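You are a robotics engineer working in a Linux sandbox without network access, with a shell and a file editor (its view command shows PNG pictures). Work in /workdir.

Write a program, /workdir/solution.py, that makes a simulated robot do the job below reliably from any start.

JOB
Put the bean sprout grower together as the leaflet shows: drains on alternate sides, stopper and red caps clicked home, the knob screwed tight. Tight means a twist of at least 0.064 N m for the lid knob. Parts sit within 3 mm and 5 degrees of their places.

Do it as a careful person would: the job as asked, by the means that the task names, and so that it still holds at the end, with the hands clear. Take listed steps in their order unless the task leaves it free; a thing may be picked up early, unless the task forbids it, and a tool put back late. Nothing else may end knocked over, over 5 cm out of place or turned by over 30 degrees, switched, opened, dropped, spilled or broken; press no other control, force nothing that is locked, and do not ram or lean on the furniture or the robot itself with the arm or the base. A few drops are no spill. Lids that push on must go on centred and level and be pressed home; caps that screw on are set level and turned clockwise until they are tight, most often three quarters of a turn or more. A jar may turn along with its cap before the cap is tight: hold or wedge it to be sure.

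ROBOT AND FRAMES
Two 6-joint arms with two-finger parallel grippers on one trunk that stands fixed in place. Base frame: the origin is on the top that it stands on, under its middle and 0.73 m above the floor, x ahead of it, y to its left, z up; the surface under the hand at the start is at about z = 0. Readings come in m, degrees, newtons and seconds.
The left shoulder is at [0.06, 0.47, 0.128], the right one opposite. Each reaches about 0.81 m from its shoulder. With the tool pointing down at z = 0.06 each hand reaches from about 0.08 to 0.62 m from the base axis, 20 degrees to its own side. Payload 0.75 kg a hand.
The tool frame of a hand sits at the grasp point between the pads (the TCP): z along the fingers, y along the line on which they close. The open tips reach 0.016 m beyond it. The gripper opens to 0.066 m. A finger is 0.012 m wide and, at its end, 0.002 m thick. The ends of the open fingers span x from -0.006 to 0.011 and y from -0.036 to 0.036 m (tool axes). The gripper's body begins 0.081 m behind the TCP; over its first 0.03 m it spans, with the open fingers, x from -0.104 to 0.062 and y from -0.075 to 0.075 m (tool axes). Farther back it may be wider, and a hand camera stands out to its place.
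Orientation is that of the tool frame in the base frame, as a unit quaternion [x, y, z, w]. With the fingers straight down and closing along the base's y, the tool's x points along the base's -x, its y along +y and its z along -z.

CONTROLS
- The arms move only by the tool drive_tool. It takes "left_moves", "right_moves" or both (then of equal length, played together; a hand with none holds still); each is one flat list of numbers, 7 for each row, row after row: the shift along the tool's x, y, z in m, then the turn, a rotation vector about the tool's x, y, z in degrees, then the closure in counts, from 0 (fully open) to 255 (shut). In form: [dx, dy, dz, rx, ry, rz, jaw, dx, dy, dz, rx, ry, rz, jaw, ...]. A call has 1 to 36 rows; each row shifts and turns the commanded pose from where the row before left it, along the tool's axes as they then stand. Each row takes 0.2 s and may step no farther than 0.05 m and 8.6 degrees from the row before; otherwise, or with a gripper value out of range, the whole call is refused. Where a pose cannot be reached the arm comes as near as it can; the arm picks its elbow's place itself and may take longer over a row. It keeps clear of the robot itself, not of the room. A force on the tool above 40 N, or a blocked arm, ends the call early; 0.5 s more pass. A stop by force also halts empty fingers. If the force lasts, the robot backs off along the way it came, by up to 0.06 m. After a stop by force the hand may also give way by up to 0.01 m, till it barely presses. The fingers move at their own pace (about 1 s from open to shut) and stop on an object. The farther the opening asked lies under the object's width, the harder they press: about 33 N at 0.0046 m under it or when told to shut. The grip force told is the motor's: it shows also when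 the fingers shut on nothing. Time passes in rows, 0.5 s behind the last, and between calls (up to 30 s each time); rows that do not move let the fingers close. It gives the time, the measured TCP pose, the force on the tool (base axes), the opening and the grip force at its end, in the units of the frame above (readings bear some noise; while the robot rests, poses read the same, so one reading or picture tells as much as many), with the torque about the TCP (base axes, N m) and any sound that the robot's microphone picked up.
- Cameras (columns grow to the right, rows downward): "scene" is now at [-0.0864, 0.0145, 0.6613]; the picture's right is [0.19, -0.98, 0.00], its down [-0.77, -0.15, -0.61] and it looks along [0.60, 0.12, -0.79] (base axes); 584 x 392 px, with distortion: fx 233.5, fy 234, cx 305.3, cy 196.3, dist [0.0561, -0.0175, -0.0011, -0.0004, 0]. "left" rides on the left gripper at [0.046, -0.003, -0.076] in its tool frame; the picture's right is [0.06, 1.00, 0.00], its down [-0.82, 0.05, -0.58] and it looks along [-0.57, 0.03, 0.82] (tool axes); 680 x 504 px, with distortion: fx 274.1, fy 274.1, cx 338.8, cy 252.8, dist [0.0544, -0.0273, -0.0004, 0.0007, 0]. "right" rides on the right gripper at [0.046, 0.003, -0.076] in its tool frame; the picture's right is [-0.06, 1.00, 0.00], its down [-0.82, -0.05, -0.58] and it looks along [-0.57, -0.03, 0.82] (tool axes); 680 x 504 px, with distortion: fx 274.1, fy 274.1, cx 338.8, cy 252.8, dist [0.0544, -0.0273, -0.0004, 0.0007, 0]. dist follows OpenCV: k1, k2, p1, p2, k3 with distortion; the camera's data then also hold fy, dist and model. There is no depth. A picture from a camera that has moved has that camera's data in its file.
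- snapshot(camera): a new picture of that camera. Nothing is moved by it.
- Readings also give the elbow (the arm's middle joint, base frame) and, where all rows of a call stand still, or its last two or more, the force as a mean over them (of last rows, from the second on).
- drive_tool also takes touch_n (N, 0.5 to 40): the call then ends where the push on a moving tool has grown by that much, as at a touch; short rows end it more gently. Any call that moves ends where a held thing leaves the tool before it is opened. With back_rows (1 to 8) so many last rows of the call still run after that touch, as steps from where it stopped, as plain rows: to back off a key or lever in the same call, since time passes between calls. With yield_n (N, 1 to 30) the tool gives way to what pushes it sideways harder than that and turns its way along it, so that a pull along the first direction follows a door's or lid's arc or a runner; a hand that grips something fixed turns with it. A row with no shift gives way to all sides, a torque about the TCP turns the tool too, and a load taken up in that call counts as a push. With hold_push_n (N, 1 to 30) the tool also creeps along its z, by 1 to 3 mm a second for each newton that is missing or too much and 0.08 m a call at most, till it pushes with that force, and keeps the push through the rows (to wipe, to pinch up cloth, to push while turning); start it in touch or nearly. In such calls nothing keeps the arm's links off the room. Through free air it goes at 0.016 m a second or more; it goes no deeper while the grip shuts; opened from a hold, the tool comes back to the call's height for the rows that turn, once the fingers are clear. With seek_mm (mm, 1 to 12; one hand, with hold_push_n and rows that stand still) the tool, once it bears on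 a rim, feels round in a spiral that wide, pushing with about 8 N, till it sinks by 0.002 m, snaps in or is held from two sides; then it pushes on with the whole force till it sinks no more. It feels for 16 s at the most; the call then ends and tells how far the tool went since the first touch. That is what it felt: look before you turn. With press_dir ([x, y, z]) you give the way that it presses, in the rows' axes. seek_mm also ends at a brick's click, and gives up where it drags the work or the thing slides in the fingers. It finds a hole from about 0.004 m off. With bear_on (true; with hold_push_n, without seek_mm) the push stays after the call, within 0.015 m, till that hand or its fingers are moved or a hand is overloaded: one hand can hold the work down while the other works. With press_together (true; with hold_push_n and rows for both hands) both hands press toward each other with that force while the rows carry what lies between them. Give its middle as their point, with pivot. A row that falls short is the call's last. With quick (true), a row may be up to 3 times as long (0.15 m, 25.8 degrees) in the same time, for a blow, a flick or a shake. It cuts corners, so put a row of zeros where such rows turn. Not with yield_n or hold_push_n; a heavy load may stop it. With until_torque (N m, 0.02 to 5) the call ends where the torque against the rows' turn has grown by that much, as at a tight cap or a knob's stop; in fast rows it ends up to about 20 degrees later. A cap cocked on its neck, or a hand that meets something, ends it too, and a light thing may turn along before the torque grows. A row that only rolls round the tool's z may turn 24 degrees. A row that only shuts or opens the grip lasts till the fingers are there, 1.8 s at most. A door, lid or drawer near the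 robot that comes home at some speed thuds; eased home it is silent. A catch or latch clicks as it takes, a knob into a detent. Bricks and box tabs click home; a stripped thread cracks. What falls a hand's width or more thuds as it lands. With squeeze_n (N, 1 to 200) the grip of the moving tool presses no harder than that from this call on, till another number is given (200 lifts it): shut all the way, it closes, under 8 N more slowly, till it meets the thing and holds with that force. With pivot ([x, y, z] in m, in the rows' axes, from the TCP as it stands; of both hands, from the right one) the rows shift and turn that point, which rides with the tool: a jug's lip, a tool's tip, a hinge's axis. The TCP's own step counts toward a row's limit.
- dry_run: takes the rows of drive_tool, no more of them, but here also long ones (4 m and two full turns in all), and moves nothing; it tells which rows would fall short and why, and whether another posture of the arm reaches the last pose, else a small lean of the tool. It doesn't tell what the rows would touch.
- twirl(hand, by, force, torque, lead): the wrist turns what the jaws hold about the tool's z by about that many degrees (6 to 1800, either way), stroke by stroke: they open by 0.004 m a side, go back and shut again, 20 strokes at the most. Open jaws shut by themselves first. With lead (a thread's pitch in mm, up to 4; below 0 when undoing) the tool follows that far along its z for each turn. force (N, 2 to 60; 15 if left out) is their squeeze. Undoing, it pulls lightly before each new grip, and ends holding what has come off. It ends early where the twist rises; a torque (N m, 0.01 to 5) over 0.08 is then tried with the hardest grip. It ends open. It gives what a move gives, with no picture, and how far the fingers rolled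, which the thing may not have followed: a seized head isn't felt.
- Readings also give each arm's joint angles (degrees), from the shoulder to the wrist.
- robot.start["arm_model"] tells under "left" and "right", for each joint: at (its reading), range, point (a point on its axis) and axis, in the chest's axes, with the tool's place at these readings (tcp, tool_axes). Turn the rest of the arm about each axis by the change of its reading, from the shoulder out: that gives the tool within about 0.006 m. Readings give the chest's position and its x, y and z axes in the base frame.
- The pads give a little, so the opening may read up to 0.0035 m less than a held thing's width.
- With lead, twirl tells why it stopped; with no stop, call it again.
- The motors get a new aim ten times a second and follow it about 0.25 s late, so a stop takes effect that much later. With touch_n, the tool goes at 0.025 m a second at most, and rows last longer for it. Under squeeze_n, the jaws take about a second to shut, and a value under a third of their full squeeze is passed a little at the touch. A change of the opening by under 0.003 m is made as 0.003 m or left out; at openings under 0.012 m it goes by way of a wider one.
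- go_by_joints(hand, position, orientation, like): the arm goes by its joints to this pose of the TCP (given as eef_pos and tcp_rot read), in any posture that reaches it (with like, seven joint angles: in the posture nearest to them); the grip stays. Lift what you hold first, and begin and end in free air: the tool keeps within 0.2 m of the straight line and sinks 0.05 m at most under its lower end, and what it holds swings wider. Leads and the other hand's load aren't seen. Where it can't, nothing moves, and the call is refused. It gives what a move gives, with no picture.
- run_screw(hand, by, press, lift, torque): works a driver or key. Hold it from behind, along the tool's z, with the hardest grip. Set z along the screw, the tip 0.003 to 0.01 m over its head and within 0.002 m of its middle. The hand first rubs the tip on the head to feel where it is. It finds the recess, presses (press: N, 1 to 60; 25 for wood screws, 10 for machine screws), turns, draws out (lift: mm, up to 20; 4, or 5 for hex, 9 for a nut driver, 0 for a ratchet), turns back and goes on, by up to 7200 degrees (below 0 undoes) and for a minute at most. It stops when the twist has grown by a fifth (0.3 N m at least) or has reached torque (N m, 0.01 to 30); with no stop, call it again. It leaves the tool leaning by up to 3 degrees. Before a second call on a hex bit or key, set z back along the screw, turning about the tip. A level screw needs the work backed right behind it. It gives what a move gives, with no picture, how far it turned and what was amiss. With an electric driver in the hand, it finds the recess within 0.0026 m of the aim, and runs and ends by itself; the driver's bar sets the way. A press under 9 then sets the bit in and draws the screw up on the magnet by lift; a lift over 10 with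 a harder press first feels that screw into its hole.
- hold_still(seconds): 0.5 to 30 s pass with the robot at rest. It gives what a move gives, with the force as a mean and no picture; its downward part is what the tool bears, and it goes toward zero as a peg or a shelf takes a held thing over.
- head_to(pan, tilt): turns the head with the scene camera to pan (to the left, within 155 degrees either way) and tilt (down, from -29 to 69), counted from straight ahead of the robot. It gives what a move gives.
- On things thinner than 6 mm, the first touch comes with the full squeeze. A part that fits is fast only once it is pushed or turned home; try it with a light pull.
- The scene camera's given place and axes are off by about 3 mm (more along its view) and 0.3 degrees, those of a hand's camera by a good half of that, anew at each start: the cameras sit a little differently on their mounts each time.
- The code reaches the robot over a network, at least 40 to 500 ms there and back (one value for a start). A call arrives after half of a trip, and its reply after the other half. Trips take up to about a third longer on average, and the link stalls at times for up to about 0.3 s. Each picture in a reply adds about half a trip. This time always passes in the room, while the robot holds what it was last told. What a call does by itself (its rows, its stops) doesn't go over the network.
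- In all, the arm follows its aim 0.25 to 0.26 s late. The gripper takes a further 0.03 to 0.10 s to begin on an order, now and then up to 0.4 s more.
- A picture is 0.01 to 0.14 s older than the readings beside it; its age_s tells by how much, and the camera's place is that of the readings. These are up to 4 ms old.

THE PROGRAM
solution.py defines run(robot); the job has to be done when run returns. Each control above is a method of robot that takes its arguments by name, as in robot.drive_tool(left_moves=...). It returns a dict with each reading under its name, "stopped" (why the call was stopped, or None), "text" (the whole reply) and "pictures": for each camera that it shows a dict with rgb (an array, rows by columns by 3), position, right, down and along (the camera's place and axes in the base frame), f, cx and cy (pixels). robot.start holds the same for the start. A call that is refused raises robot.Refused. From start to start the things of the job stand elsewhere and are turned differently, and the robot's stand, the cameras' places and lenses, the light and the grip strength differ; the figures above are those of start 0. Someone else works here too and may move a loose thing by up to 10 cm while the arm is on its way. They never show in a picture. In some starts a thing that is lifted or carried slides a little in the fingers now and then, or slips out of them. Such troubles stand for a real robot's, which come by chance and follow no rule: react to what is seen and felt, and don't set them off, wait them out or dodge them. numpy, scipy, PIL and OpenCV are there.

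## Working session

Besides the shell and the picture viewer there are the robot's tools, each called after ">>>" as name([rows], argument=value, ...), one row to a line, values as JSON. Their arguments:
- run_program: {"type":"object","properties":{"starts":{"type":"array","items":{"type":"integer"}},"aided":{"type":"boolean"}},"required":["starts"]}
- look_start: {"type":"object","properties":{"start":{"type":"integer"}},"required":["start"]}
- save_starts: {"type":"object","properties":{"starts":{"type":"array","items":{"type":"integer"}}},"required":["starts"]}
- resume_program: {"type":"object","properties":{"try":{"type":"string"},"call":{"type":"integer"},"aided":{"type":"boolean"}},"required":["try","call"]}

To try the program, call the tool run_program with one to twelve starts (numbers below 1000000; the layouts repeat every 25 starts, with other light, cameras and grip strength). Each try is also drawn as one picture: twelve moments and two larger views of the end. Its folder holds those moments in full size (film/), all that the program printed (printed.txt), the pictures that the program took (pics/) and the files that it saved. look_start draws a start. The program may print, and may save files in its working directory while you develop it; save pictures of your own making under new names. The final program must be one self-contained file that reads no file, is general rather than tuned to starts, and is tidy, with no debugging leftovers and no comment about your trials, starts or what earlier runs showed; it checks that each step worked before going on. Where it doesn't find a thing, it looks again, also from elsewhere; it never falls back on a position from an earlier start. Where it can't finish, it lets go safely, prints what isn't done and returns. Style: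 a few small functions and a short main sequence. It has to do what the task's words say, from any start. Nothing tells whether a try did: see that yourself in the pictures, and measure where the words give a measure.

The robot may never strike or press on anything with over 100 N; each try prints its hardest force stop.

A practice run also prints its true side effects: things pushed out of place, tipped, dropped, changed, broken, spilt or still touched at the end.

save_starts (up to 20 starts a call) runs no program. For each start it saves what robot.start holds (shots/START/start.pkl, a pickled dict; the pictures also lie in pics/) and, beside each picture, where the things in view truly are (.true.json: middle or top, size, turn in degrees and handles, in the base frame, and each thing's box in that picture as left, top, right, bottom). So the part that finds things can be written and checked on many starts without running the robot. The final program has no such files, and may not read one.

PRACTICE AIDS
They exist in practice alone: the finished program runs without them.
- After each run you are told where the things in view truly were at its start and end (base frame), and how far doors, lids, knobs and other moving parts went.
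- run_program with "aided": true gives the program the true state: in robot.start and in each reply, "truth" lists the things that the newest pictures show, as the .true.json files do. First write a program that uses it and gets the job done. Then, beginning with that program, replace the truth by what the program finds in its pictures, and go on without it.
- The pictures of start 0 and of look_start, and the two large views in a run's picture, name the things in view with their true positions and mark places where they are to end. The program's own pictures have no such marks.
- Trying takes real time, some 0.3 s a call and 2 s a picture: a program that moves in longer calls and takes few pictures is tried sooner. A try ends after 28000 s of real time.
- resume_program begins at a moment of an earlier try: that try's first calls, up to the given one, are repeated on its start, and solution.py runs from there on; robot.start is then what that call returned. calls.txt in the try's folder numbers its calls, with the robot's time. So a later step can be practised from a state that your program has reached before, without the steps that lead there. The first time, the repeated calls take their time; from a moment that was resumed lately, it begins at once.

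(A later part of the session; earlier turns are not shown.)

```bash
cd /workdir; cat src/e_arm.py src/f_bench.py
```

```text
# ---------------------------------------------------------------- arms

OPEN = 66.0
TIGHT = 0.12  # N m
SHOULDER, WRIST = np.eye(6)[1], np.eye(6)[3:]
DOWN = pose(ry=180)
JOINT_LIMITS = np.array([[-170, -95, 30, -140, 15, -168], [170, 66, 165, 140, 118, 168]])


def hand_spheres(width):
    """Balls (x, y, z, radius) in the tool frame that fill a hand."""
    fingers = [(2, side * (width / 2 + y), z, r) for side in (-1, 1)
               for y, z, r in ((0, 10, 6), (3, -4, 10), (7, -28, 17), (10, -56, 26))]
    return np.array(fingers + [(-6, -48, -102, 33), (-6, 48, -102, 33), (-6, 0, -102, 33), (48, 0, -90, 17),
                               (-55, 0, -118, 36), (-90, 0, -118, 36), (0, 0, -155, 45), (0, 0, -210, 50)])


class Trouble(Exception):
    """A step has not worked, and may be tried again."""


class Stuck(Exception):
    """The job cannot be finished."""


class Arm:
    """An arm that is led in true poses, making up for the friction in its joints.

    A joint stays put while its command lies within a band round its reading, so each is
    commanded to the edge of that band in the way it is to go. The bands are learnt as it moves."""

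    def __init__(self, robot, side):
        self.robot, self.side, self.camera = robot, side, HandCamera(robot, side)
        self.band = np.array([[-0.15, -1.2, -0.5, -0.05, -0.9, -0.3], [0.2, 0.4, 0.5, 0.2, -0.5, 0.1]])
        self.opening, self.load, self.snapped = OPEN, None, False
        self.read(robot.start)
        self.command = backward(side, pose(*tool_reading(robot.start, side)[:3, 3]) @ DOWN)

    def read(self, reply):
        self.joints = backward(self.side, tool_reading(reply, self.side))
        self.width = reply[self.side + "_grip_width"] * 1000
        self.snapped |= "snap" in reply["text"]
        return reply

    @property
    def tool(self):
        return self.camera.true_tool(self.joints)

    def fingers(self):
        return Fingers(self.width), self.tool

    def spheres(self, joints, width=None):
        """The hand and the forearm at these joint angles, as balls in the base frame."""
        T, balls = self.camera.true_tool(joints), hand_spheres(self.opening if width is None else width)
        elbow = SHOULDERS[self.side] + spin(2, joints[0]) @ spin(1, joints[1]) @ UPPER_ARM
        forearm = np.linspace(T[:3, 3] - HAND * T[:3, 2], elbow, 6)[1:]
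        return np.r_[carry_balls(T, balls), np.c_[forearm, np.full(5, 40)]]

    def loaded(self, joints):
        """The arm's balls together with some for the part that it holds."""
        if self.load is None:
            return self.spheres(joints)
        shape, grip = self.load
        return np.r_[self.spheres(joints), carry_balls(self.camera.true_tool(joints) @ grip, shape.balls)]

    def line(self, start, goal, step):
        """Joint angles along a straight line of the tool from one set of them to another."""
        a, b = self.camera.true_tool(start), self.camera.true_tool(goal)
        count = int(max(norm((a - b)[:3, 3]) / step, norm(vector(inv(a) @ b)[3:]) / 8,
                        abs(goal - start).max() / 8)) + 1
        path = []
        for t in np.arange(1, count + 1) / count:
            T = self.camera.true_tool(start + t * (goal - start))
            T[:3, 3] = (a + t * (b - a))[:3, 3]
            path.append(np.clip(self.camera.joints_for(T), JOINT_LIMITS[0] - 5, JOINT_LIMITS[1] + 5))
        return path

    def send(self, commands, **options):
        """Plays commanded joint angles as rows."""
        jaw = float(np.clip((OPEN - self.opening) / OPEN * 255, 0, 255))
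        rows = []
        for command in commands:
            step = inv(forward(self.side, self.command)) @ forward(self.side, command)
            shift, turn = np.split(vector(step), 2)
            count = int(max(norm(shift) / 49.5, norm(turn) / 8.5)) + 1
            for k in range(count):
                back = pose(0, 0, 0, *(-turn * k / count))[:3, :3]
                rows.append([*(back @ shift / count / 1000), *(turn / count), jaw])
            self.command = command
        for first in range(0, len(rows), 36):
            moves = {self.side + "_moves": np.ravel(rows[first:first + 36]).tolist()}
            reply = self.read(self.robot.drive_tool(**moves, **options))
            if reply["stopped"] or "out of reach" in reply["text"]:
                self.rest(reply)
                raise Trouble(f"the {self.side} arm has not got there ({reply['stopped'] or 'out of reach'})")
        return reply

    def rest(self, reply):
        """Commands the arm to where it is, after a call that has left its command elsewhere."""
        T = forward(self.side, self.joints)
        self.command = self.joints
        if "pose is now the measured one" not in reply["text"]:
            with contextlib.suppress(self.robot.Refused):
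                self.read(self.robot.go_by_joints(hand=self.side, position=(T[:3, 3] / 1000).tolist(),
                                                  orientation=Rotation.from_matrix(T[:3, :3]).as_quat().tolist()))

    def follow(self, path, learn=True, **options):
        """Leads the joints along a path."""
        at, way, lead = self.joints, np.zeros(6), self.command - self.joints
        commands = []
        for joints in path + path[-1:]:
            moving = abs(joints - at) > 0.06
            way = np.where(moving, np.sign(joints - at), way)
            lead = np.where(moving, np.where(way > 0, self.band[1], self.band[0]), lead)
            at = np.where(moving, joints, at)
            commands.append(at + lead)
        reply = self.send(commands, **options)
        if learn:
            short = (at - self.joints) * abs(way)
            self.band += 0.3 * np.clip(short, -0.6, 0.6) * np.array([way < 0, way > 0])
        return reply

    def lead(self, poses, step, **options):
        """Moves the tool through poses along straight lines."""
        stops = [self.joints] + [self.camera.joints_for(T) for T in poses]
        return self.follow([joints for a, b in zip(stops, stops[1:]) for joints in self.line(a, b, step)], **options)

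    def move(self, T, step=45, **options):
        return self.lead([T], step, **options)

    def settle(self, T, within=0.6, tries=5):
        """Moves till the readings put the tool at a pose."""
        for _ in range(tries):
            miss = vector(inv(T) @ self.tool)
            if norm(miss[:3]) < within and norm(miss[3:]) < 0.7 * within:
                return
            self.move(T, 20)

    def set_jaws(self, opening, **options):
        self.opening = opening
        return self.send([self.command], **options)

    def push(self, depth):
        """Commands the tool deeper than before, so that it presses harder on what it stands on."""
        lead = self.camera.joints_for(pose(z=-depth) @ self.tool) - self.joints
        return self.send([self.command + lead] * 2)

    def twist(self, angle, step):
        """Rolls the tool clockwise. True if what it holds has stopped it by the torque of a tight screw."""
        try:
            self.send([self.command + k * step * WRIST[2] for k in range(1, max(2, int(angle / step) + 1))],
                      until_torque=TIGHT)
        except Trouble as trouble:
            return "torque" in str(trouble)
        return False

    def ease(self):
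        """Stops pressing."""
        return self.send([self.joints + self.band.mean(0)])

    @property
    def carried(self):
        """The pose of the part in the hand."""
        return self.tool @ self.load[1]

    def holding_at(self, T):
        """The tool pose that holds the load at a pose."""
        return T @ inv(self.load[1])

    def swung(self, joints, z):
        """The joint angles after the shoulder alone has brought the load to a height."""
        for _ in range(3):
            at = (self.camera.true_tool(joints) @ self.load[1])[:3, 3]
            joints = joints + SHOULDER * np.degrees((at[2] - z) / norm((at - SHOULDERS[self.side])[:2]))
        return joints

    def landing(self, joints, goal):
        """How the load would miss a goal if the shoulder alone lowered it."""
        return vector(inv(goal) @ self.camera.true_tool(self.swung(joints, goal[2, 3])) @ self.load[1])

    def poised(self, goal, gap):
        """The joint angles that hold the load a gap over a goal, a swing of the shoulder away."""
        return self.swung(self.camera.joints_for(self.holding_at(goal)), goal[2, 3] + gap)

    def aim(self, goal, gap, within):
        """Brings the load's landing onto a goal, by the wrist alone when little is left to do."""
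        for _ in range(5):
            miss = self.landing(self.joints, goal)
            note("    aim", miss, "gap %.1f" % (self.carried[2, 3] - goal[2, 3]))
            if (abs(miss) < within).all():
                return
            if norm(miss[:2]) > 3.5 or (abs(miss[3:5]) > within[3:5]).any():
                self.follow(self.line(self.joints, self.poised(goal, gap + 2), 10))
            else:
                self.trim(goal, -miss * (abs(miss) > 0.6 * within))

    def trim(self, goal, change):
        """Shifts and turns the load's landing in the plane of a goal, by the wrist alone."""
        miss, planar = self.landing(self.joints, goal), [0, 1, 5]
        slopes = np.transpose([self.landing(self.joints + turn, goal) - miss for turn in WRIST])
        self.follow([self.joints + np.linalg.solve(slopes[planar], change[planar]) @ WRIST])

    def sink(self, z):
        """Lowers the load by the shoulder alone, so that the other joints add no error."""
        goal = self.swung(self.joints, z)
        count = int(abs(self.carried[2, 3] - z) / 3) + 1
        return self.follow(list(np.linspace(self.joints, goal, count + 1)[1:]), learn=False)
# ---------------------------------------------------------------- the bench

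KIT = {BASIN: 1, LID: 1, BLUE: 1, MESH: 3, GREEN: 3, STOPPER: 1, CAP: 4, KNOB: 1}
CLUTTER_HEIGHT = 275
TRUNK = np.array([(0, 0, z, 40.0) for z in range(20, 700, 40)])


class Bench:
    """The robot and what it knows of the parts."""

    def __init__(self, robot):
        self.robot, self.head = robot, Camera(robot, "scene")
        self.left, self.right = self.arms = Arm(robot, "left"), Arm(robot, "right")
        self.parts, self.sightings, self.overviews = [], [], [self.head.picture(robot.start["pictures"]["scene"])]
        self.clutter, self.stack, self.misses = [], [], []

    def other(self, arm):
        return self.right if arm is self.left else self.left

    def of(self, shape):
        return [part for part in self.parts if part.shape is shape]

    def loose(self, shape):
        """The parts of a kind still to be fitted; one that lies askew on the stack comes before all others."""
        parts = [part for part in self.of(shape) if part not in self.stack]
        return [part for part in parts if part.z > 0] or parts

    def solids(self, *but):
        return [(p.shape, p.T) for p in self.parts if p not in but] + [arm.fingers() for arm in self.arms]

    def map_clutter(self):
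        """Marks, in each overview, what is neither table nor a part."""
        self.clutter = []
        for picture in self.overviews:
            r, g, b = cv2.split(picture.smooth)
            mask = np.uint8(~((r > 1.15 * g) & (r < 1.5 * g) & (b < 0.6 * r) & (b > 0.3 * r)))
            for part in self.parts:
                half, top = part.shape.half + 10, part.shape.height + 5
                corners = np.array(list(itertools.product((-half, half), (-half, half), (0, top))))
                cv2.fillConvexPoly(mask, cv2.convexHull(np.int32(picture.pixels(carry(part.T, corners)))), 0)
            mask = cv2.morphologyEx(mask, cv2.MORPH_OPEN, np.ones((5, 5), np.uint8))
            self.clutter.append((picture, cv2.distanceTransform(1 - mask, cv2.DIST_L2, 3)))

    def clutter_gap(self, balls):
        """The gap between balls and clutter, which may be wherever a ball and its foot both show it."""
        gap = np.full(len(balls), -np.inf if self.clutter else np.inf)
        for (picture, distance), points in itertools.product(self.clutter, (balls[:, :3], balls[:, :3] * (1, 1, 0))):
            size = norm(points - picture.place[:3, 3], axis=1) / picture.shot["f"]
            gap = np.maximum(gap, sample(distance, picture.pixels(points)) * size - balls[:, 3])
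        return gap

    def crowding(self, balls, ignore=(), others=None):
        """A cost for how near balls come to the parts, to clutter and to other balls."""
        centres, radii = balls[:, :3], balls[:, 3]
        gaps = [(p.shape.distance(carry(inv(p.T), centres)) - radii).min() for p in self.parts
                if p not in ignore and (norm(centres - p.T[:3, 3], axis=1) - radii).min() < 2 * p.shape.half + 30]
        lows = centres[:, 2] - radii
        gaps.append(np.maximum(self.clutter_gap(balls) + 4, lows - CLUTTER_HEIGHT).min())
        gaps.append(lows[radii > 12].min(initial=99))
        robot = TRUNK if others is None else np.r_[TRUNK, others]
        gaps.append((norm(centres[:, None] - robot[:, :3], axis=2) - radii[:, None] - robot[:, 3]).min() - 15)
        return (np.maximum(12 - np.array(gaps), 0) ** 2).sum() / 30

    def hazard(self, arm, T, width=None, ignore=(), others=None):
        """A cost for holding the tool at a pose; over 10 is unfit."""
        joints = arm.camera.joints_for(T)
        margin = np.minimum(joints - JOINT_LIMITS[0], JOINT_LIMITS[1] - joints)
        if margin.min() < 0:
            return 1000.0
        return (np.maximum(14 - margin, 0) ** 2).sum() / 50 + self.crowding(arm.spheres(joints, width), ignore, others)

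    def travel(self, arm, T, ignore=(), descent=0):
        """Goes to a pose by the lowest way that is clear, which may end in a slow descent."""
        end, T = arm.camera.joints_for(T), lifted(arm, T, T[2, 3] + descent) if descent else T
        goal, other = arm.camera.joints_for(T), self.other(arm)
        others, best = other.spheres(other.joints), None
        for rise in (None, 0, 30, 60, 100, 150, 200):
            stops = [arm.joints, goal]
            if rise is not None:
                height = max(arm.tool[2, 3], T[2, 3]) + rise
                stops[1:1] = [arm.camera.joints_for(lifted(arm, U, height)) for U in (arm.tool, T)
                              if U[2, 3] < height - 5]
            legs = [arm.line(a, b, 45) for a, b in zip(stops, stops[1:])]
            path = [joints for leg in legs for joints in leg + leg[-1:]]
            cost = sum(self.crowding(arm.loaded(joints), ignore, others) for joints in path[:-2]) + len(path) / 4
            cost += np.maximum(abs(path - JOINT_LIMITS.mean(0)) - np.ptp(JOINT_LIMITS, axis=0) / 2, 0).sum()
            if best is None or cost < best[0]:
                best = cost, path
        note("  travel", arm.side, len(best[1]), "cost %.1f" % (best[0] - len(best[1]) / 4))
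        return arm.follow(best[1] + arm.line(goal, end, 8) if descent else best[1][:-1])

    def viewpoint(self, arm, target, distance, slant=(0, 20), others=None, near=None, screens=()):
        """A clear pose whose camera shows a target from a distance, at a slant from straight above."""
        random, best = np.random.default_rng(1), (np.inf, None)
        near = arm.joints if near is None else near
        for _ in range(400):
            bearing, roll = random.uniform(-180, 180, 2)
            aim = pose(ry=random.uniform(15, 19)) @ pose(rx=random.uniform(-15, 15))
            eye = (pose(*target, rz=bearing) @ pose(ry=random.uniform(*slant)) @ pose(z=distance, rz=roll - bearing)
                   @ DOWN @ aim)
            T = eye @ pose(*-arm.camera.mount[:3, 3])
            cost = tilt_of(T @ DOWN) / 20 + abs(arm.camera.joints_for(T) - near).max() / 60
            if cost < best[0]:
                cost += 10 * hidden(target + 0.8 * GREEN.balls[:, :3] * (1.8, 1.8, 0), eye[:3, 3], screens).mean()
                best = min(best, (cost + self.hazard(arm, T, OPEN, others=others), T), key=lambda b: b[0])
        return best[1]

    def park(self, arm):
        """Takes an arm out of the other's way and of the scene camera's view."""
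        side = np.sign(SHOULDERS[arm.side][1])
        T = pose(270, side * 350, 290, rz=-side * 45) @ DOWN
        if norm((arm.tool - T)[:3, 3]) > 40:
            self.travel(arm, T)

    def vacant(self, shape, T, ignore=()):
        """Whether no known part stands where one of this kind is seen."""
        return all(apart(T, p.T) > 0.85 * (shape.half + p.shape.half) for p in self.parts if p not in ignore)

    def add(self, shape, fits):
        """Takes up the parts found that are still missing."""
        for fit in fits:
            if self.vacant(shape, fit.T) and len(self.of(shape)) < KIT[shape]:
                self.parts.append(Part(shape, level(fit.T)))

    def views(self, around):
        """Pictures of ever more of the table: near a place, from the head, then patch by patch."""
        spots = [(x, y, 0) for x in (420, 230) for y in (0, 170, -170, 340, -340)]
        spots = [around, None] + sorted(spots, key=lambda spot: norm(spot - around))
        for spot in spots:
            free = [arm for arm in self.arms if arm.load is None]
            arm = None if spot is None else min(free, key=lambda a: norm(SHOULDERS[a.side] - spot))
            for idle in self.arms:
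                if idle is not arm:
                    self.park(idle)
            if arm is None:
                yield self.head.picture()
            else:
                arm.opening = OPEN
                self.travel(arm, self.viewpoint(arm, spot, 290, (0, 30)))
                yield arm.camera.picture()

    def hunt(self, shape, around, z=0.0, ignore=()):
        """The pose of a part of this kind that stands where none is known."""
        for picture in self.views(np.r_[around[:2], z]):
            for fit in search(picture, shape, self.solids(*ignore), z):
                if self.vacant(shape, fit.T, ignore) and sum(apart(fit.T, T) < 10 for T in self.misses) < 2:
                    note("  hunted", shape.name, vector(fit.T), "score %.2f" % fit.score)
                    return level(fit.T, z)
        raise Trouble(f"the {shape.name} is not to be seen")

    def overview(self):
        """Finds the large parts with the scene camera."""
        picture = self.head.picture()
        self.overviews.append(picture)
        for shape in KIT:
            if not shape.round:
                self.add(shape, search(picture, shape, []))
        self.sightings += sight_parts(self.head, picture, self.parts, (1, 1, 1, 0.1, 0.1, 0.1), [])
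        self.map_clutter()

    def sight(self, arm, spread):
        """Takes a picture with a hand's camera and calibrates the arm by it."""
        picture = arm.camera.picture()
        self.sightings += sight_parts(arm.camera, picture, self.parts, spread, [arm.fingers()])
        calibrate(self.sightings)
        return picture.shot

    def survey(self):
        self.robot.head_to(pan=0, tilt=58)
        for arm in self.arms:
            self.park(arm)
        self.overview()
        if not self.of(BASIN):
            self.parts.append(Part(BASIN, self.hunt(BASIN, np.mean([a.tool[:3, 3] for a in self.arms], axis=0))))
        basin, shots = self.of(BASIN)[0].T[:3, 3], []
        for arm in self.arms:
            nearest = sorted((p.T[:3, 3] for p in self.parts), key=lambda at: -at[1] * SHOULDERS[arm.side][1])
            own = np.mean(nearest[:5], axis=0)
            views = [(own, 300, (0, 20), -90), (basin + (110, 0, 0), 310, (0, 20), 0),
                     (basin + (0, 0, 30), 240, (35, 45), 90), (own, 250, (0, 20), 130)]
            for k, (target, distance, slant, roll) in enumerate(views):
                near = np.r_[arm.joints[:5], roll]
                self.travel(arm, self.viewpoint(arm, target, distance, slant, near=near))
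                shots.append((arm, self.sight(arm, (7, 7, 7, 3, 3, 3) if k < 3 else (4, 4, 4, 1, 1, 1))))
            self.park(arm)
        for shape in (STOPPER, CAP, KNOB):
            fits = []
            for arm, shot in shots:
                picture = arm.camera.picture(shot)
                fingers = Fingers(OPEN), picture.place @ inv(arm.camera.mount)
                fits += search(picture, shape, self.solids() + [fingers])
            self.add(shape, sorted(fits, key=lambda fit: -fit.score * fit.count))
        self.map_clutter()


def lifted(arm, T, height):
    """A tool pose raised to a height, and drawn in as far as the arm's reach demands."""
    T = pose(z=height - T[2, 3]) @ T
    wrist = T[:3, 3] - HAND * T[:3, 2] - SHOULDERS[arm.side]
    room = np.sqrt(max(580 ** 2 - wrist[2] ** 2, 0))
    return pose(*(wrist[:2] * min(0, room / norm(wrist[:2]) - 1))) @ T
```

```bash
cd /workdir; cat src/g_job.py src/h_place.py
```

```text
# ---------------------------------------------------------------- taking parts

# For each kind: how high above its foot the fingers bite, and how wide it is there.
BITES = {BASIN: (39, 8), GREEN: (28, 2.2), BLUE: (28, 2.2), MESH: (17, 4.7), LID: (23, 22), CAP: (20.5, 16), KNOB: (16, 28), STOPPER: (27, 11)}
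LEANS = 0, 5, -5, 10, -10, 15, -15, 20, -20, 30, -30


def grips(shape):
    """The tool poses, in a part's frame, by which it can be held, each with its lean."""
    height, width = BITES[shape]
    if shape in (BASIN, *TRAYS):
        holds = [pose(rz=wall) @ pose(shape.half - 0.4 - width / 2, 0, height, rz=side)
                 for wall in range(0, 360, 90) for side in (90, -90)]
    else:
        holds = [pose(z=height, rz=yaw) for yaw in range(0, 360, 180 if shape is MESH else 15)]
    return [(hold @ DOWN @ pose(ry=lean) @ pose(z=-8), lean) for lean in LEANS for hold in holds]


def upright(T):
    """A tool pose turned about its bite till it points straight down."""
    x, y, z = carry(T, np.array([0, 0, 8]))
    return pose(x, y, z, rz=np.degrees(np.arctan2(-T[0, 1], T[1, 1]))) @ DOWN @ pose(z=-8)


def look_pose(part, grip):
    return pose(z=45 if part.shape.round else 70) @ part.T @ grip


def take_cost(bench, arm, part, grip):
    return (bench.hazard(arm, part.T @ grip, BITES[part.shape][1] + 18, [part])
            + bench.hazard(arm, look_pose(part, grip), OPEN, [part]))


def put_cost(bench, arm, part, T):
    ignore = [part] + [p for p in bench.stack if p.shape is MESH]
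    poses = [T, pose(z=50) @ T] + [upright(T)] * part.shape.round
    return sum(bench.hazard(arm, U, BITES[part.shape][1] + 10, ignore) for U in poses) / 2


def plan(bench, parts, base, place):
    """The easiest arm, part, grip and place on the base. Parts near the stack go first."""
    places = [place @ pose(rz=turn) for turn in range(0, 360, 15 if parts[0].shape.round else 360)]
    best = (np.inf,)
    for arm in bench.arms:
        puts = {}
        for part in sorted(parts, key=lambda p: apart(p.T, base.T)):
            for grip, lean in grips(part.shape):
                cost = abs(lean) / 5 + min(apart(part.T, base.T), 200) / 10
                cost += take_cost(bench, arm, part, grip) if cost < best[0] else np.inf
                for place in places if cost < min(best[0], 1000) else ():
                    key = (np.round(place @ grip, 2) + 0.0).tobytes()
                    if key not in puts:
                        puts[key] = put_cost(bench, arm, part, base.T @ place @ grip)
                    if cost + puts[key] < best[0]:
                        best = cost + puts[key], arm, part, grip, place
    if best[0] > 200:
        raise Trouble("no hand can reach it")
    note("plan", best[0], best[1].side, vector(best[2].T), "grip", yaw_of(best[3] @ DOWN), tilt_of(best[3] @ DOWN), "place", yaw_of(best[4]))
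    return best[1:]


def find(bench, picture, part, prior, spread):
    """Whether a picture shows a part near a pose; if so, the part's pose is put right."""
    fit = locate(picture, part.shape, prior, spread, bench.solids(part))
    note("  find", part.shape.name, vector(inv(prior) @ fit.T), "share %.2f count %d score %.2f" % (fit.share, fit.count, fit.score))
    found = fit.share > (0.45 if part in bench.stack else 0.55) and fit.count > 20
    if found:
        part.T = fit.T
    return found


def find_standing(bench, picture, part):
    """Finds a part upright where it was, or else askew if it has been left loose on the stack."""
    spread = (4, 4, 0.7, 0.3, 0.3, 0.01) if part.shape.round else (4, 4, 2, 0.7, 0.7, 2)
    return (find(bench, picture, part, level(part.T, part.z), spread)
            or part.z > 0 and part not in bench.stack
            and find(bench, picture, part, level(part.T, part.z + 10), (6, 6, 10, 9, 9, 4)))


def replace(bench, part):
    """Searches for a loose part that is not where it was."""
    bench.parts.remove(part)
    bench.misses.append(part.T)
    bench.parts.append(Part(part.shape, bench.hunt(part.shape, part.T[:3, 3])))


def find_drain(bench, arm, tray):
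    """Looks into a tray from above to see on which side its drain pipe stands."""
    near = arm.joints + 100 * WRIST[2] * -np.sign(arm.joints[5])
    bench.travel(arm, bench.viewpoint(arm, tray.T[:3, 3] + (0, 0, 20), 190, (0, 12), near=near))
    picture = arm.camera.picture()
    if not find_standing(bench, picture, tray):
        return replace(bench, tray)
    turn = pipe_turn(picture, tray.shape, tray.T, bench.solids(tray))
    if turn is not None:
        tray.T, tray.drain_known = tray.T @ pose(rz=turn), True


def look_at(bench, arm, part, grip):
    """Goes over a part and looks. True if it lies as was thought."""
    thought = part.T
    bench.travel(arm, look_pose(part, grip))
    if not find_standing(bench, arm.camera.picture(), part):
        replace(bench, part)
        return False
    return apart(part.T, thought) < 10 and abs(yaw_of(inv(thought) @ part.T)) < 8


def holds(arm, shape):
    """Whether the fingers stand as far apart as they do on a part."""
    width = BITES[shape][1]
    return abs(arm.width - width) < 1.2 + 0.1 * width


def take(bench, arm, part, grip):
    """Grips a part that the hand has just looked at."""
    T = (part.T if part.z else level(part.T, part.T[2, 3])) @ grip
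    arm.opening = BITES[part.shape][1] + 19
    arm.move(pose(z=25) @ T, 20)
    arm.move(pose(z=1) @ T, 6)
    arm.settle(T, 2, 3)
    note("  at grip", vector(inv(T) @ arm.tool))
    arm.set_jaws(0)
    note("  closed", arm.width)
    arm.load, part.home = (part.shape, inv(arm.tool) @ part.T), part.home if part.z else level(part.T)
    if not holds(arm, part.shape):
        raise Trouble(f"the {part.shape.name} is not in the fingers")


def fetch(bench, shape, base, place):
    """Grips a part of a kind so that it can be put in a place on the base."""
    for _ in range(8):
        while len(bench.of(shape)) < KIT[shape] and not bench.loose(shape):
            bench.parts.append(Part(shape, bench.hunt(shape, base.T[:3, 3] + (120, 0, 0))))
        arm, part, grip, turned = plan(bench, bench.loose(shape), base, place)
        bench.park(bench.other(arm))
        arm.opening = OPEN
        if shape in TRAYS and not part.drain_known:
            find_drain(bench, arm, part)
        elif look_at(bench, arm, part, grip):
            take(bench, arm, part, grip)
            return arm, part, turned
    raise Trouble(f"no {shape.name} is seen well enough to be taken")


# ---------------------------------------------------------------- placing parts

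# For each kind: how high over its seat it first meets the part below.
ENTRIES = {STOPPER: 9.5, CAP: 16, KNOB: 12}
GAP = 6
STROKE = 145
FINE = np.array([0.8, 0.8, 9, 1.3, 1.3, 0.5])


def find_base(bench, picture, base):
    """Whether a picture shows the top of the stack where it was; if not, it is searched for."""
    before = level(base.T, base.z)
    found = find_standing(bench, picture, base)
    if not found:
        T = bench.hunt(base.shape, base.T[:3, 3], base.z, bench.stack)
        base.T = T @ pose(rz=90 * round(yaw_of(inv(T) @ before) / 90))
    for part in bench.stack:
        if part is not base:
            part.T = level(base.T, base.z) @ inv(before) @ part.T
    return found


def watch(bench, arm, picture, part):
    """Sees how a part lies in the hand."""
    spread = (2, 2, 1.5, 1.2, 1.2, 0.01) if part.shape.round else (3, 3, 3, 2, 2, 2)
    if not (holds(arm, part.shape) and any(find(bench, picture, part, arm.carried, np.multiply(spread, k)) for k in (1, 3, 6))):
        raise Trouble(f"the {part.shape.name} is not seen in the hand")
    arm.load = part.shape, inv(arm.tool) @ part.T


def go_over(bench, arm, part, entry, gap):
    bench.travel(arm, arm.camera.true_tool(arm.poised(entry, gap)), [part], descent=24)


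def let_go(arm):
    arm.set_jaws(arm.width + 12)
    if arm.width < arm.opening - 2:
        arm.set_jaws(arm.width - 3)
    arm.load = None
    arm.move(pose(z=50) @ arm.tool, 15)


def set_down(bench, arm, part, T):
    """Stands the part in the hand on the table."""
    go_over(bench, arm, part, T, GAP + 2)
    arm.move(arm.holding_at(pose(z=-3) @ T), 4, learn=False)
    part.T, part.z = level(arm.carried), 0.0
    let_go(arm)


def post_watcher(bench, arm, part, base, place, entry):
    """Has the load wait beside the stack, and the free hand's camera look at the stack's top."""
    watcher = bench.other(arm)
    for _ in range(3):
        T = arm.holding_at(base.T @ entry)
        aside = (SHOULDERS[arm.side] - T[:3, 3]) * (0.28, 0.28, 0) + (0, 0, 30)
        way = [T, arm.holding_at(base.T @ place), pose(z=60) @ T, pose(*aside) @ T]
        bench.park(watcher)
        bench.travel(arm, way[-1], [part])
        room = np.vstack([arm.loaded(arm.camera.joints_for(U)) for U in way])
        target = base.T[:3, 3] + (0, 0, base.shape.height + 10)
        watcher.opening = OPEN
        bench.travel(watcher, bench.viewpoint(watcher, target, 240, (40, 55), room, screens=[(Fingers(0), T)]))
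        part.T = arm.carried
        if find_base(bench, watcher.camera.picture(), base):
            return watcher
    raise Trouble("the stack is not seen well")


def sits(part, goal, within=2.0):
    miss = vector(inv(goal) @ part.T)
    note("  sits", miss, true_near(part.shape, part.T))
    return norm(miss[:2]) < 4 and abs(miss[2]) < within and norm(miss[3:5]) < within and abs(miss[5]) < 4


def ease_in(bench, arm, watcher, part, inside):
    """Lowers a load past the rim. While an edge rests on the rim, it is shifted toward its low side."""
    for depth in (2, 4, 6, 7):
        arm.sink(inside[2, 3] - depth)
        find(bench, watcher.camera.picture(), part, arm.carried, (3, 3, 3, 4, 4, 1))
        miss = inv(inside) @ part.T
        note("  sunk", vector(miss), vector(inv(inside) @ arm.carried), true_near(part.shape, part.T))
        if miss[2, 3] + part.shape.half * abs(miss[2, :2]).sum() < 0.6 * NESTING:
            return True
        if tilt_of(miss) < 1:
            return False
        arm.trim(inside, np.r_[1.6 * miss[:2, 2] / norm(miss[:2, 2]), np.zeros(4)])
    return False


def line_up(bench, arm, watcher, part, entry):
    """Holds the load just over the pose in which it is to enter, as the watching camera shows it."""
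    go_over(bench, arm, part, entry, GAP + 2)
    for _ in range(3):
        watch(bench, arm, watcher.camera.picture(), part)
        if (abs(arm.landing(arm.joints, entry)) < 1.2 * FINE).all():
            break
        arm.aim(entry, GAP, FINE)
    note("  landing", arm.landing(arm.joints, entry), true_near(part.shape, part.T))


def leave_seated(bench, arm, watcher, part, goal):
    """Lets go, and sees with either hand's camera that the part sits."""
    let_go(arm)
    part.z = goal[2, 3]
    if not any(find(bench, looker.camera.picture(), part, goal, (2,) * 6) and sits(part, goal)
               for looker in (watcher, arm)):
        raise Trouble(f"the {part.shape.name} does not sit")
    bench.park(watcher)


def nest(bench, arm, part, base, place):
    """Sets a tray or the lid on the stack."""
    rise = pose(z=NESTING)
    watcher = post_watcher(bench, arm, part, base, place, place @ rise)
    goal = base.T @ place
    for _ in range(4):
        line_up(bench, arm, watcher, part, goal @ rise)
        if ease_in(bench, arm, watcher, part, goal):
            return leave_seated(bench, arm, watcher, part, goal)
        arm.follow(arm.line(arm.joints, arm.poised(goal @ rise, GAP + 4), 6))
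    raise Trouble(f"the {part.shape.name} does not go in")


def slide_in(bench, arm, part, base, place):
    """Lays a mesh into a tray. It is a close fit, so it goes in aslant, the edge near the arm first."""
    side = np.sign(carry(inv(base.T @ place), SHOULDERS[arm.side])[0])
    way = [place @ pose(side * x, 0, z, ry=side * slant)
           for x, z, slant in ((-5, 50, 14), (-4.5, 42, 14), (1.5, 30, 14), (1.5, 18, 13), (0.5, 6, 4), (0, -1, 0))]
    watcher = post_watcher(bench, arm, part, base, place, way[0])
    for _ in range(3):
        line_up(bench, arm, watcher, part, base.T @ way[0])
        arm.lead([arm.holding_at(base.T @ T) for T in way[1:]], 3, learn=False)
        note("  down", vector(inv(base.T @ place) @ arm.carried))
        if (arm.carried - base.T @ place)[2, 3] < 8:
            return leave_seated(bench, arm, watcher, part, base.T @ place)
        arm.lead([arm.holding_at(base.T @ T) for T in (way[3], way[1], pose(z=15) @ way[0])], 6)
    raise Trouble("the mesh does not go in")


def slip_on(bench, arm, part, base, place):
    """Brings a small part into its hole or onto its peg, by the camera of the hand that holds it."""
    rise = pose(z=ENTRIES[part.shape])
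    for nudge in ((0, 0), (0, 0), (2, 0), (-2, 0), (0, 2), (0, -2)):
        go_over(bench, arm, part, base.T @ place @ rise, 45)
        picture = arm.camera.picture()
        watch(bench, arm, picture, part)
        if not find_base(bench, picture, base):
            continue
        arm.follow(arm.line(arm.joints, arm.poised(base.T @ place @ rise, GAP + 2), 8))
        if not find_base(bench, arm.camera.picture(), base):
            continue
        goal = base.T @ place @ pose(*nudge)
        arm.aim(goal @ rise, GAP, FINE * (0.8, 0.8, 1, 1.2, 1.2, 9))
        note("  landing", arm.landing(arm.joints, goal @ rise), true_near(part.shape, arm.carried), true_near(base.shape, base.T))
        arm.sink((goal @ rise)[2, 3] - 8)
        arm.move(arm.holding_at(goal @ pose(z=-2)), 4, learn=False)
        note("  sunk", vector(inv(goal) @ arm.carried))
        if arm.snapped or (arm.carried - goal)[2, 3] < ENTRIES[part.shape] - 4:
            return
        arm.move(pose(z=25) @ arm.tool, 8)
    raise Trouble(f"the {part.shape.name} does not go on")


def grip_upright(arm):
    """Takes a new hold, upright and centred, of a small part that stands on its peg."""
    carried, T = arm.carried, upright(arm.tool)
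    T[:2, 3] = carried[:2, 3]
    arm.ease()
    arm.set_jaws(arm.width + 10)
    arm.settle(T, 0.8, 3)
    arm.set_jaws(0)
    arm.load = arm.load[0], inv(arm.tool) @ carried


def click_home(bench, arm, part, base, place):
    """Fits the stopper or a cap and pushes ever harder till it snaps in."""
    arm.snapped = False
    slip_on(bench, arm, part, base, place)
    if not arm.snapped and tilt_of(arm.tool @ DOWN) > 3:
        grip_upright(arm)
    with contextlib.suppress(Trouble):
        for _ in range(13):
            if not arm.snapped:
                arm.push(4)
                note("  push", vector(inv(base.T @ place) @ arm.carried), LOG[-1][arm.side + "_contact_force"])
    arm.ease()
    if not arm.snapped:
        raise Trouble(f"the {part.shape.name} does not snap in")
    let_go(arm)


def screw_on(bench, arm, part, base, place):
    """Sets the knob on its stud and turns it, stroke by stroke, till it twice withstands the twist."""
    arm.snapped = False
    slip_on(bench, arm, part, base, place)
    grip_upright(arm)
    arm.load, part.T, part.z, turned = None, base.T @ place, base.z + place[2, 3], 0
    for _ in range(8):
        arm.push(5)
        start = arm.joints[5]
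        tight = arm.twist(STROKE - start, 8) and arm.twist(24, 2)
        turned += arm.joints[5] - start
        note("  twisted", turned, tight, LOG[-1][arm.side + "_ft_torque"], true_near(KNOB, part.T), true_near(LID, base.T))
        arm.ease()
        if tight and turned > 360:
            return let_go(arm)
        arm.set_jaws(arm.width + 10)
        arm.follow([np.r_[arm.joints[:5], -STROKE]], learn=False)
        arm.set_jaws(0)
    raise Stuck("the knob does not come tight")


def free_hands(bench):
    """Stands back what a hand still holds and parks both."""
    for arm in sorted(bench.arms, key=lambda arm: arm.opening > 0):
        if arm.load is not None:
            part = min(bench.loose(arm.load[0]), key=lambda part: norm((part.T - arm.carried)[:3, 3]))
            part.T, part.z = level(arm.carried), 0.0
            if holds(arm, part.shape):
                arm.move(pose(z=45) @ arm.tool, 15)
                bench.park(bench.other(arm))
                set_down(bench, arm, part, part.home)
        if arm.opening == 0:
            let_go(arm)
    for arm in bench.arms:
        bench.park(arm)


def put(bench, shape, base, place, fit):
    """Takes a part of a kind and fits it in a place on the base, trying anew if that fails."""
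    note("=====", shape.name, bench.robot.n)
    for attempt in range(5):
        try:
            if attempt:
                free_hands(bench)
            arm, part, turned = fetch(bench, shape, base, place)
            arm.move(pose(z=30) @ arm.tool, 15)
            fit(bench, arm, part, base, turned)
        except (Trouble, bench.robot.Refused) as trouble:
            print(f"Trying again: {trouble}.")
            note("  TROUBLE", trouble, bench.robot.n)
        else:
            part.T, part.z = base.T @ turned, base.z + place[2, 3]
            bench.stack.append(part)
            return part
    raise Stuck(f"the {shape.name} is not in its place")


def work_spot(bench, basin):
    """A spot with a free way to it, where both hands reach the top of the finished stack."""
    def cost(T):
        near, far = sorted(norm((T[:3, 3] - shoulder)[:2]) for shoulder in SHOULDERS.values())
        balls = np.vstack([carry_balls(U, BASIN.balls + (0, 0, 0, 8)) for U in (T, level((T + basin.T) / 2))])
        return (bench.crowding(balls, [basin])
                + max(near - 480, 0) / 5 + max(far - 510, 0) / 20 + abs(T[0, 3] - 200) / 40)

    return min((pose(x, y, rz=yaw) for x in range(180, 330, 10) for y in range(-90, 91, 6)
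                for yaw in (-90, yaw_of(basin.T))), key=cost)


def draw_near(bench):
    """Slides the basin, which is too heavy to be lifted, to a handy spot with its label to the robot."""
    spot = work_spot(bench, bench.of(BASIN)[0])
    note("spot", vector(spot))
    try:
        arm, basin, _ = fetch(bench, BASIN, Part(BASIN, spot), np.eye(4))
        way = [pose(z=10) @ arm.tool, arm.holding_at(pose(z=10) @ spot)]
        arm.lead(way + way[-1:], 5, learn=False)
        note("  drawn", vector(arm.carried), LOG[-1][arm.side + "_contact_force"], true_near(BASIN, arm.carried))
    except Trouble as trouble:
        print(f"The basin stays where it is: {trouble}.")
    if not bench.of(BASIN):
        raise Stuck("the basin is not to be seen")
    basin = bench.of(BASIN)[0]
    for arm in bench.arms:
        if arm.load is not None:
            arm.move(arm.holding_at(level(arm.carried)), 4, learn=False)
            basin.T = level(arm.carried)
            let_go(arm)
            find(bench, arm.camera.picture(), basin, basin.T, (7, 7, 2, 0.7, 0.7, 5))
    return basin


# ---------------------------------------------------------------- the job

def assemble(bench):
    top = draw_near(bench)
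    bench.stack = [top]
    put(bench, STOPPER, top, pose(z=3), click_home)
    for shape, turn in ((GREEN, 0), (GREEN, 180), (GREEN, 180), (BLUE, 180)):
        top = put(bench, shape, top, pose(z=top.shape.height - NESTING, rz=turn), nest)
        if shape is GREEN:
            put(bench, MESH, top, pose(z=FLOOR), slide_in)
        put(bench, CAP, top, pose(PIPE_X, 0, FLOOR), click_home)
    top = put(bench, LID, top, pose(z=top.shape.height - NESTING, rz=180), nest)
    put(bench, KNOB, top, pose(z=24), screw_on)


def run(robot):
    bench = Bench(robot)
    note(setattr(robot, "bench", bench))
    try:
        bench.survey()
        assemble(bench)
        print("The grower is put together.")
    except (Stuck, Trouble, robot.Refused) as trouble:
        left = [f"{count} x {shape.name}" for shape in KIT
                if (count := KIT[shape] - sum(part.shape is shape for part in bench.stack))]
        print(f"Giving up: {trouble}. Not fitted: {', '.join(left)}.")
    with contextlib.suppress(Trouble, robot.Refused):
        free_hands(bench)
```

```bash
cd /workdir/dev; ls; cat logger.py m.py k1.py ed.py build.py nt r2.py stops.py moves.py
```

```text
base.py
bench.pkl
bm.py
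build.py
c1.py
c2.py
c3.py
c4.py
c5.py
c6.py
cal006.pkl
cal5.pkl
camL.pkl
camR.pkl
ed.py
ev.py
fake.py
geo.py
inv.py
k1.py
kin.py
lg.py
logger.py
m.py
mkbench.py
moves.py
nt
p1.py
p1a.txt
p1b.txt
places.pkl
q1.py
q2.py
q3.py
q4.py
q5.py
q6.py
q7.py
r1.py
r2.py
r3.py
r4.py
r5.py
ref0.pkl
ref1.pkl
src_bak5
stops.py
t1.py
t10.py
t11.py
t2.py
t3.py
t4.py
t5.py
t6.py
t7.py
t8.py
t9.py
v1.py
v10.py
v11.py
v12.py
v13.py
v14.py
v15.py
v2.py
v3.py
v4.py
v5.pkl
v5.py
v6.py
v7.py
v8.py
v9.py
vis.py
x1.py
x2.py
x3.py
# ---- dev logging
import pickle, time, traceback
np.set_printoptions(precision=2,suppress=True,linewidth=170)
LOG=[]; TRUTH=[]
NOTES=open('notes.txt','w')
def note(*a): print(*a,file=NOTES,flush=True)
NAMES={'drip basin':BASIN,'sprouting tray':GREEN,'watering tray':BLUE,'seed mesh':MESH,'grower lid':LID,'siphon cap':CAP,'lid knob':KNOB,'basin stopper':STOPPER}
class Spy:
    def __init__(s,robot): s._r=robot; s.start=robot.start; s.Refused=robot.Refused; s.n=0; s.bench=None; s._keep('start',{},robot.start)
    def _keep(s,name,kw,r):
        e={k:v for k,v in r.items() if k not in('pictures',)}; e['call']=name; e['kw']=kw; e['n']=s.n; e['tag']=name
        e['pictures']={c:{k:v for k,v in p.items() if k!='rgb'}|{'png':cv2.imencode('.png',p['rgb'][:,:,::-1])[1]} for c,p in r.get('pictures',{}).items()}
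        b=getattr(s,'bench',None)
        if b: e['state']=dict(parts=[(p.shape.name,p.T) for p in b.parts],errors={c.name:c.errors for c in(b.head,b.left.camera,b.right.camera)},arms={a.side:(a.joints,a.command,a.band.copy(),a.width) for a in b.arms},zs=[(p.z,p.drain_known,p.home) for p in b.parts],stack=[b.parts.index(p) for p in b.stack if p in b.parts],hands={a.side:(a.opening,a.load and (a.load[0].name,a.load[1])) for a in b.arms})
        LOG.append(e)
        if 'truth' in r: TRUTH[:]=r['truth']
        extra=[l for l in r['text'].split('\n') if not l.startswith(('left_','right_','chest','head','time_s','truth','stops so far')) and 'joints allow' not in l and l.strip()]
        if name not in('start','snapshot') and (r['stopped'] or extra): note('   #',s.n,name,r['stopped'],[x[:300] for x in extra])
    def __getattr__(s,name):
        def call(**kw):
            s.n+=1; r=getattr(s._r,name)(**kw); s._keep(name,kw,r); return r
        return call
def true_near(name,T):
    c=[t for t in TRUTH if NAMES.get(t['name']) is name]
    if not c: return None
    t=min(c,key=lambda t:norm(np.array(t['centre'])*1e3-carry(T,np.array([0,0,name.height/2]))))
    return '<%d %d %d yaw %d tilt %d>'%(*(np.array(t['centre'])*1e3).round(),t['yaw'],t['tilt'])
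def dev(main):
    def run(robot):
        spy=Spy(robot)
        try: main(spy)
        except Trouble as t: print('GAVE UP',t); note(traceback.format_exc())
        except Exception: print(traceback.format_exc()[-600:]); note(traceback.format_exc())
        pickle.dump(LOG,open('log.pkl','wb'))
    return run
def restore(robot,run,i):
    import glob
    L=pickle.load(open(glob.glob(f'/workdir/runs/{run}*')[0]+'/log.pkl','rb'))
    def dec(r):
        for p in r['pictures'].values(): p['rgb']=cv2.imdecode(p['png'],1)[:,:,::-1].copy()
        return r
    now=robot.start; robot.start=dec(L[0]); b=Bench(robot); robot.start=now; LOG[:]=[{k:v for k,v in L[0].items()}]+L[1:i+1]; robot.n=i
    for p in L[0]['pictures'].values(): del p['rgb']
    by={s.name:s for s in KIT}
    first=next(r for r in L[1:] if 'scene' in r['pictures'] and r['call']=='snapshot'); b.overviews.append(b.head.picture(dec(first)['pictures']['scene'])); del first['pictures']['scene']['rgb']
    b.parts=[Part(by[n],T) for n,T in next(r['state']['parts'] for r in L if len(r.get('state',{}).get('parts',[]))>=14)]; b.map_clutter()
    st=L[min(i+1,len(L)-1)]['state']; b.parts=[Part(by[n],T) for n,T in st['parts']]; b.stack=[b.parts[k] for k in st['stack']]
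    for p,z in zip(b.parts,st['zs']): p.z,p.drain_known,p.home=z
    for c in(b.head,b.left.camera,b.right.camera): c.errors=st['errors'][c.name]
    st=L[i]['state']
    for a in b.arms:
        a.joints,a.command,a.band,a.width=st['arms'][a.side]; a.opening,load=st['hands'][a.side]; a.load=load and (by[load[0]],load[1])
        if a.side+'_eef_pos' in now: a.read(now)
    robot.bench=b; return b
run=dev(run)
def main(robot):
    b=restore(robot,'021_start1',437); arm=b.right
    def tr(tag):
        r=robot.snapshot(camera='scene')
        print(tag,[t['yaw'] for t in r.get('truth',[]) if t['name'] in('lid knob','grower lid','drip basin','watering tray')])
        return r
    arm.send([arm.command+18*WRIST[2]])
    for m in range(16):
        r=arm.send([arm.command+2*WRIST[2]]*3)
        print(r['right_ft_torque'][2],r['right_finger_force'],arm.joints[5].round(1),(arm.command-arm.joints)[5].round(1),'crack' in r['text'],end=' '); tr('')
    arm.ease(); let_go(arm); tr('end')
run=dev(main)
def sub(f,a,b):
    f=f if '/' in f else __import__('glob').glob(f'/workdir/src/{f}_*.py')[0]
    s=open(f).read(); assert s.count(a)==1,(f,s.count(a),a); open(f,'w').write(s.replace(a,b))
import glob,sys
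def src(extra=()):
    return ''.join(open(f).read() for f in sorted(glob.glob('/workdir/src/?_*.py'))+list(extra))
if __name__=='__main__':
    s=src(sys.argv[1:]).rstrip()+'\n'; compile(s,'solution.py','exec'); open('/workdir/solution.py','w').write(s); print(len(s.split('\n')),'lines')
#!/bin/bash
# nt RUN START FROM_PATTERN NTH LINES
awk -v p="$3" -v n="$4" '$0~p{c++} c>=n' /workdir/runs/$1_start$2/notes.txt | head -$5 | cut -c1-190 | sed 's/  */ /g; s/\([0-9]\.[0-9]\)[0-9]*\([] ]\)/\1\2/g; s/share/sh/; s/count/n/; s/ score.*//; s/\[ /[/g; s/ \]/]/g; s/-0\.0* /0 /g' | tr '\n' ';'; echo; echo
from vis import *
def state(L,i):
    r=L[i]; b=rebuild(L,i); by={s.name:s for s in KIT}
    b.stack=[b.parts[k] for k in r['state']['stack']]
    for p,z in zip(b.parts,r['state']['zs']): p.z=z[0]
    for a in b.arms:
        a.opening,load=r['state']['hands'][a.side]; a.load=load and (by[load[0]],load[1])
    c=list(r['pictures'])[0]; cam=b.head if c=='scene' else getattr(b,c).camera
    return b,c,cam.picture(r['pictures'][c])
def top(b): return [p for p in b.stack if not p.shape.round and p.shape is not MESH][-1]
def snaps(L,a,z=9999): return [i for i in range(a,min(z,len(L))) if L[i]['pictures']]
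if __name__=='__main__':
    ims=[]
    for st,a in ((111,257),(110,284)):
        L=load(f'023_start{st}')
        for i in snaps(L,a)[1:3]:
            b,c,pic=state(L,i); base=top(b); arm=getattr(b,c)
            for p in b.loose(CAP):
                if norm((p.T-arm.carried)[:3,3])<60: p.T=arm.carried
            f=locate(pic,base.shape,level(base.T,base.z),(4,4,2,.7,.7,2),b.solids(base))
            ims.append(txt(show(pic,[(base.shape,f.T)],b.solids(base),scale=1),f'{st} {i} {f.share:.2f}'))
    montage(ims,2)
from vis import *
import pickle,re
run=sys.argv[1]
for st in sys.argv[3:]:
    L=pickle.load(open(f'/workdir/runs/{run}_start{st}/log.pkl','rb')); N=open(f'/workdir/runs/{run}_start{st}/notes.txt').read().split('\n'); k=0
    for i,r in enumerate(L):
        if r['call']=='drive_tool' and (r['stopped'] and 'torque' not in r['stopped'] or 'out of reach' in r['text']):
            k+=1
            if k>int(sys.argv[2]): break
            s='left' if 'left_moves' in r['kw'] else 'right'; o='left' if s=='right' else 'right'
            j=next(n for n,l in enumerate(N) if l.startswith(f'   # {r["n"]} ')); step=[l for l in N[:j] if l.startswith('=====')][-1:]; 
            ctx=[' '.join(l.split()[:2]) for l in N[max(0,j-4):j]]
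            h=r['state']['hands']
            print(st,r['n'],step,ctx,s,'rows',len(r['kw'][s+'_moves'])//7,(re.findall(r'row \d+',r['text'])+[''])[0],'load',h[s][1] and h[s][1][0],'from',forward(s,r['state']['arms'][s][0])[:3,3].astype(int),'at',(np.array(r[s+'_eef_pos'])*1e3).astype(int),'j',backward(s,tool_reading(r,s)).astype(int),'F',np.round(r[s+'_contact_force']).astype(int),'other',(np.array(r[o+'_eef_pos'])*1e3).astype(int))
            if not r['stopped']: print('    ',[l for l in r['text'].split('\n') if 'reach' in l][0][:330])
import pickle,sys,numpy as np
L=pickle.load(open(f'/workdir/runs/{sys.argv[1]}_start{sys.argv[2]}/log.pkl','rb')); last=None
a,z=(int(x) for x in (sys.argv[4:6] or (0,9999)))
for r in L[a:z]:
    c=[(tuple(int(round(x*1e3)) for x in t['centre']),int(t['yaw']),int(t['tilt'])) for t in r.get('truth',[]) if t['name'].endswith(sys.argv[3])]
    if c and c!=last: print(r['n'],c,end='; '); last=c
print()
```

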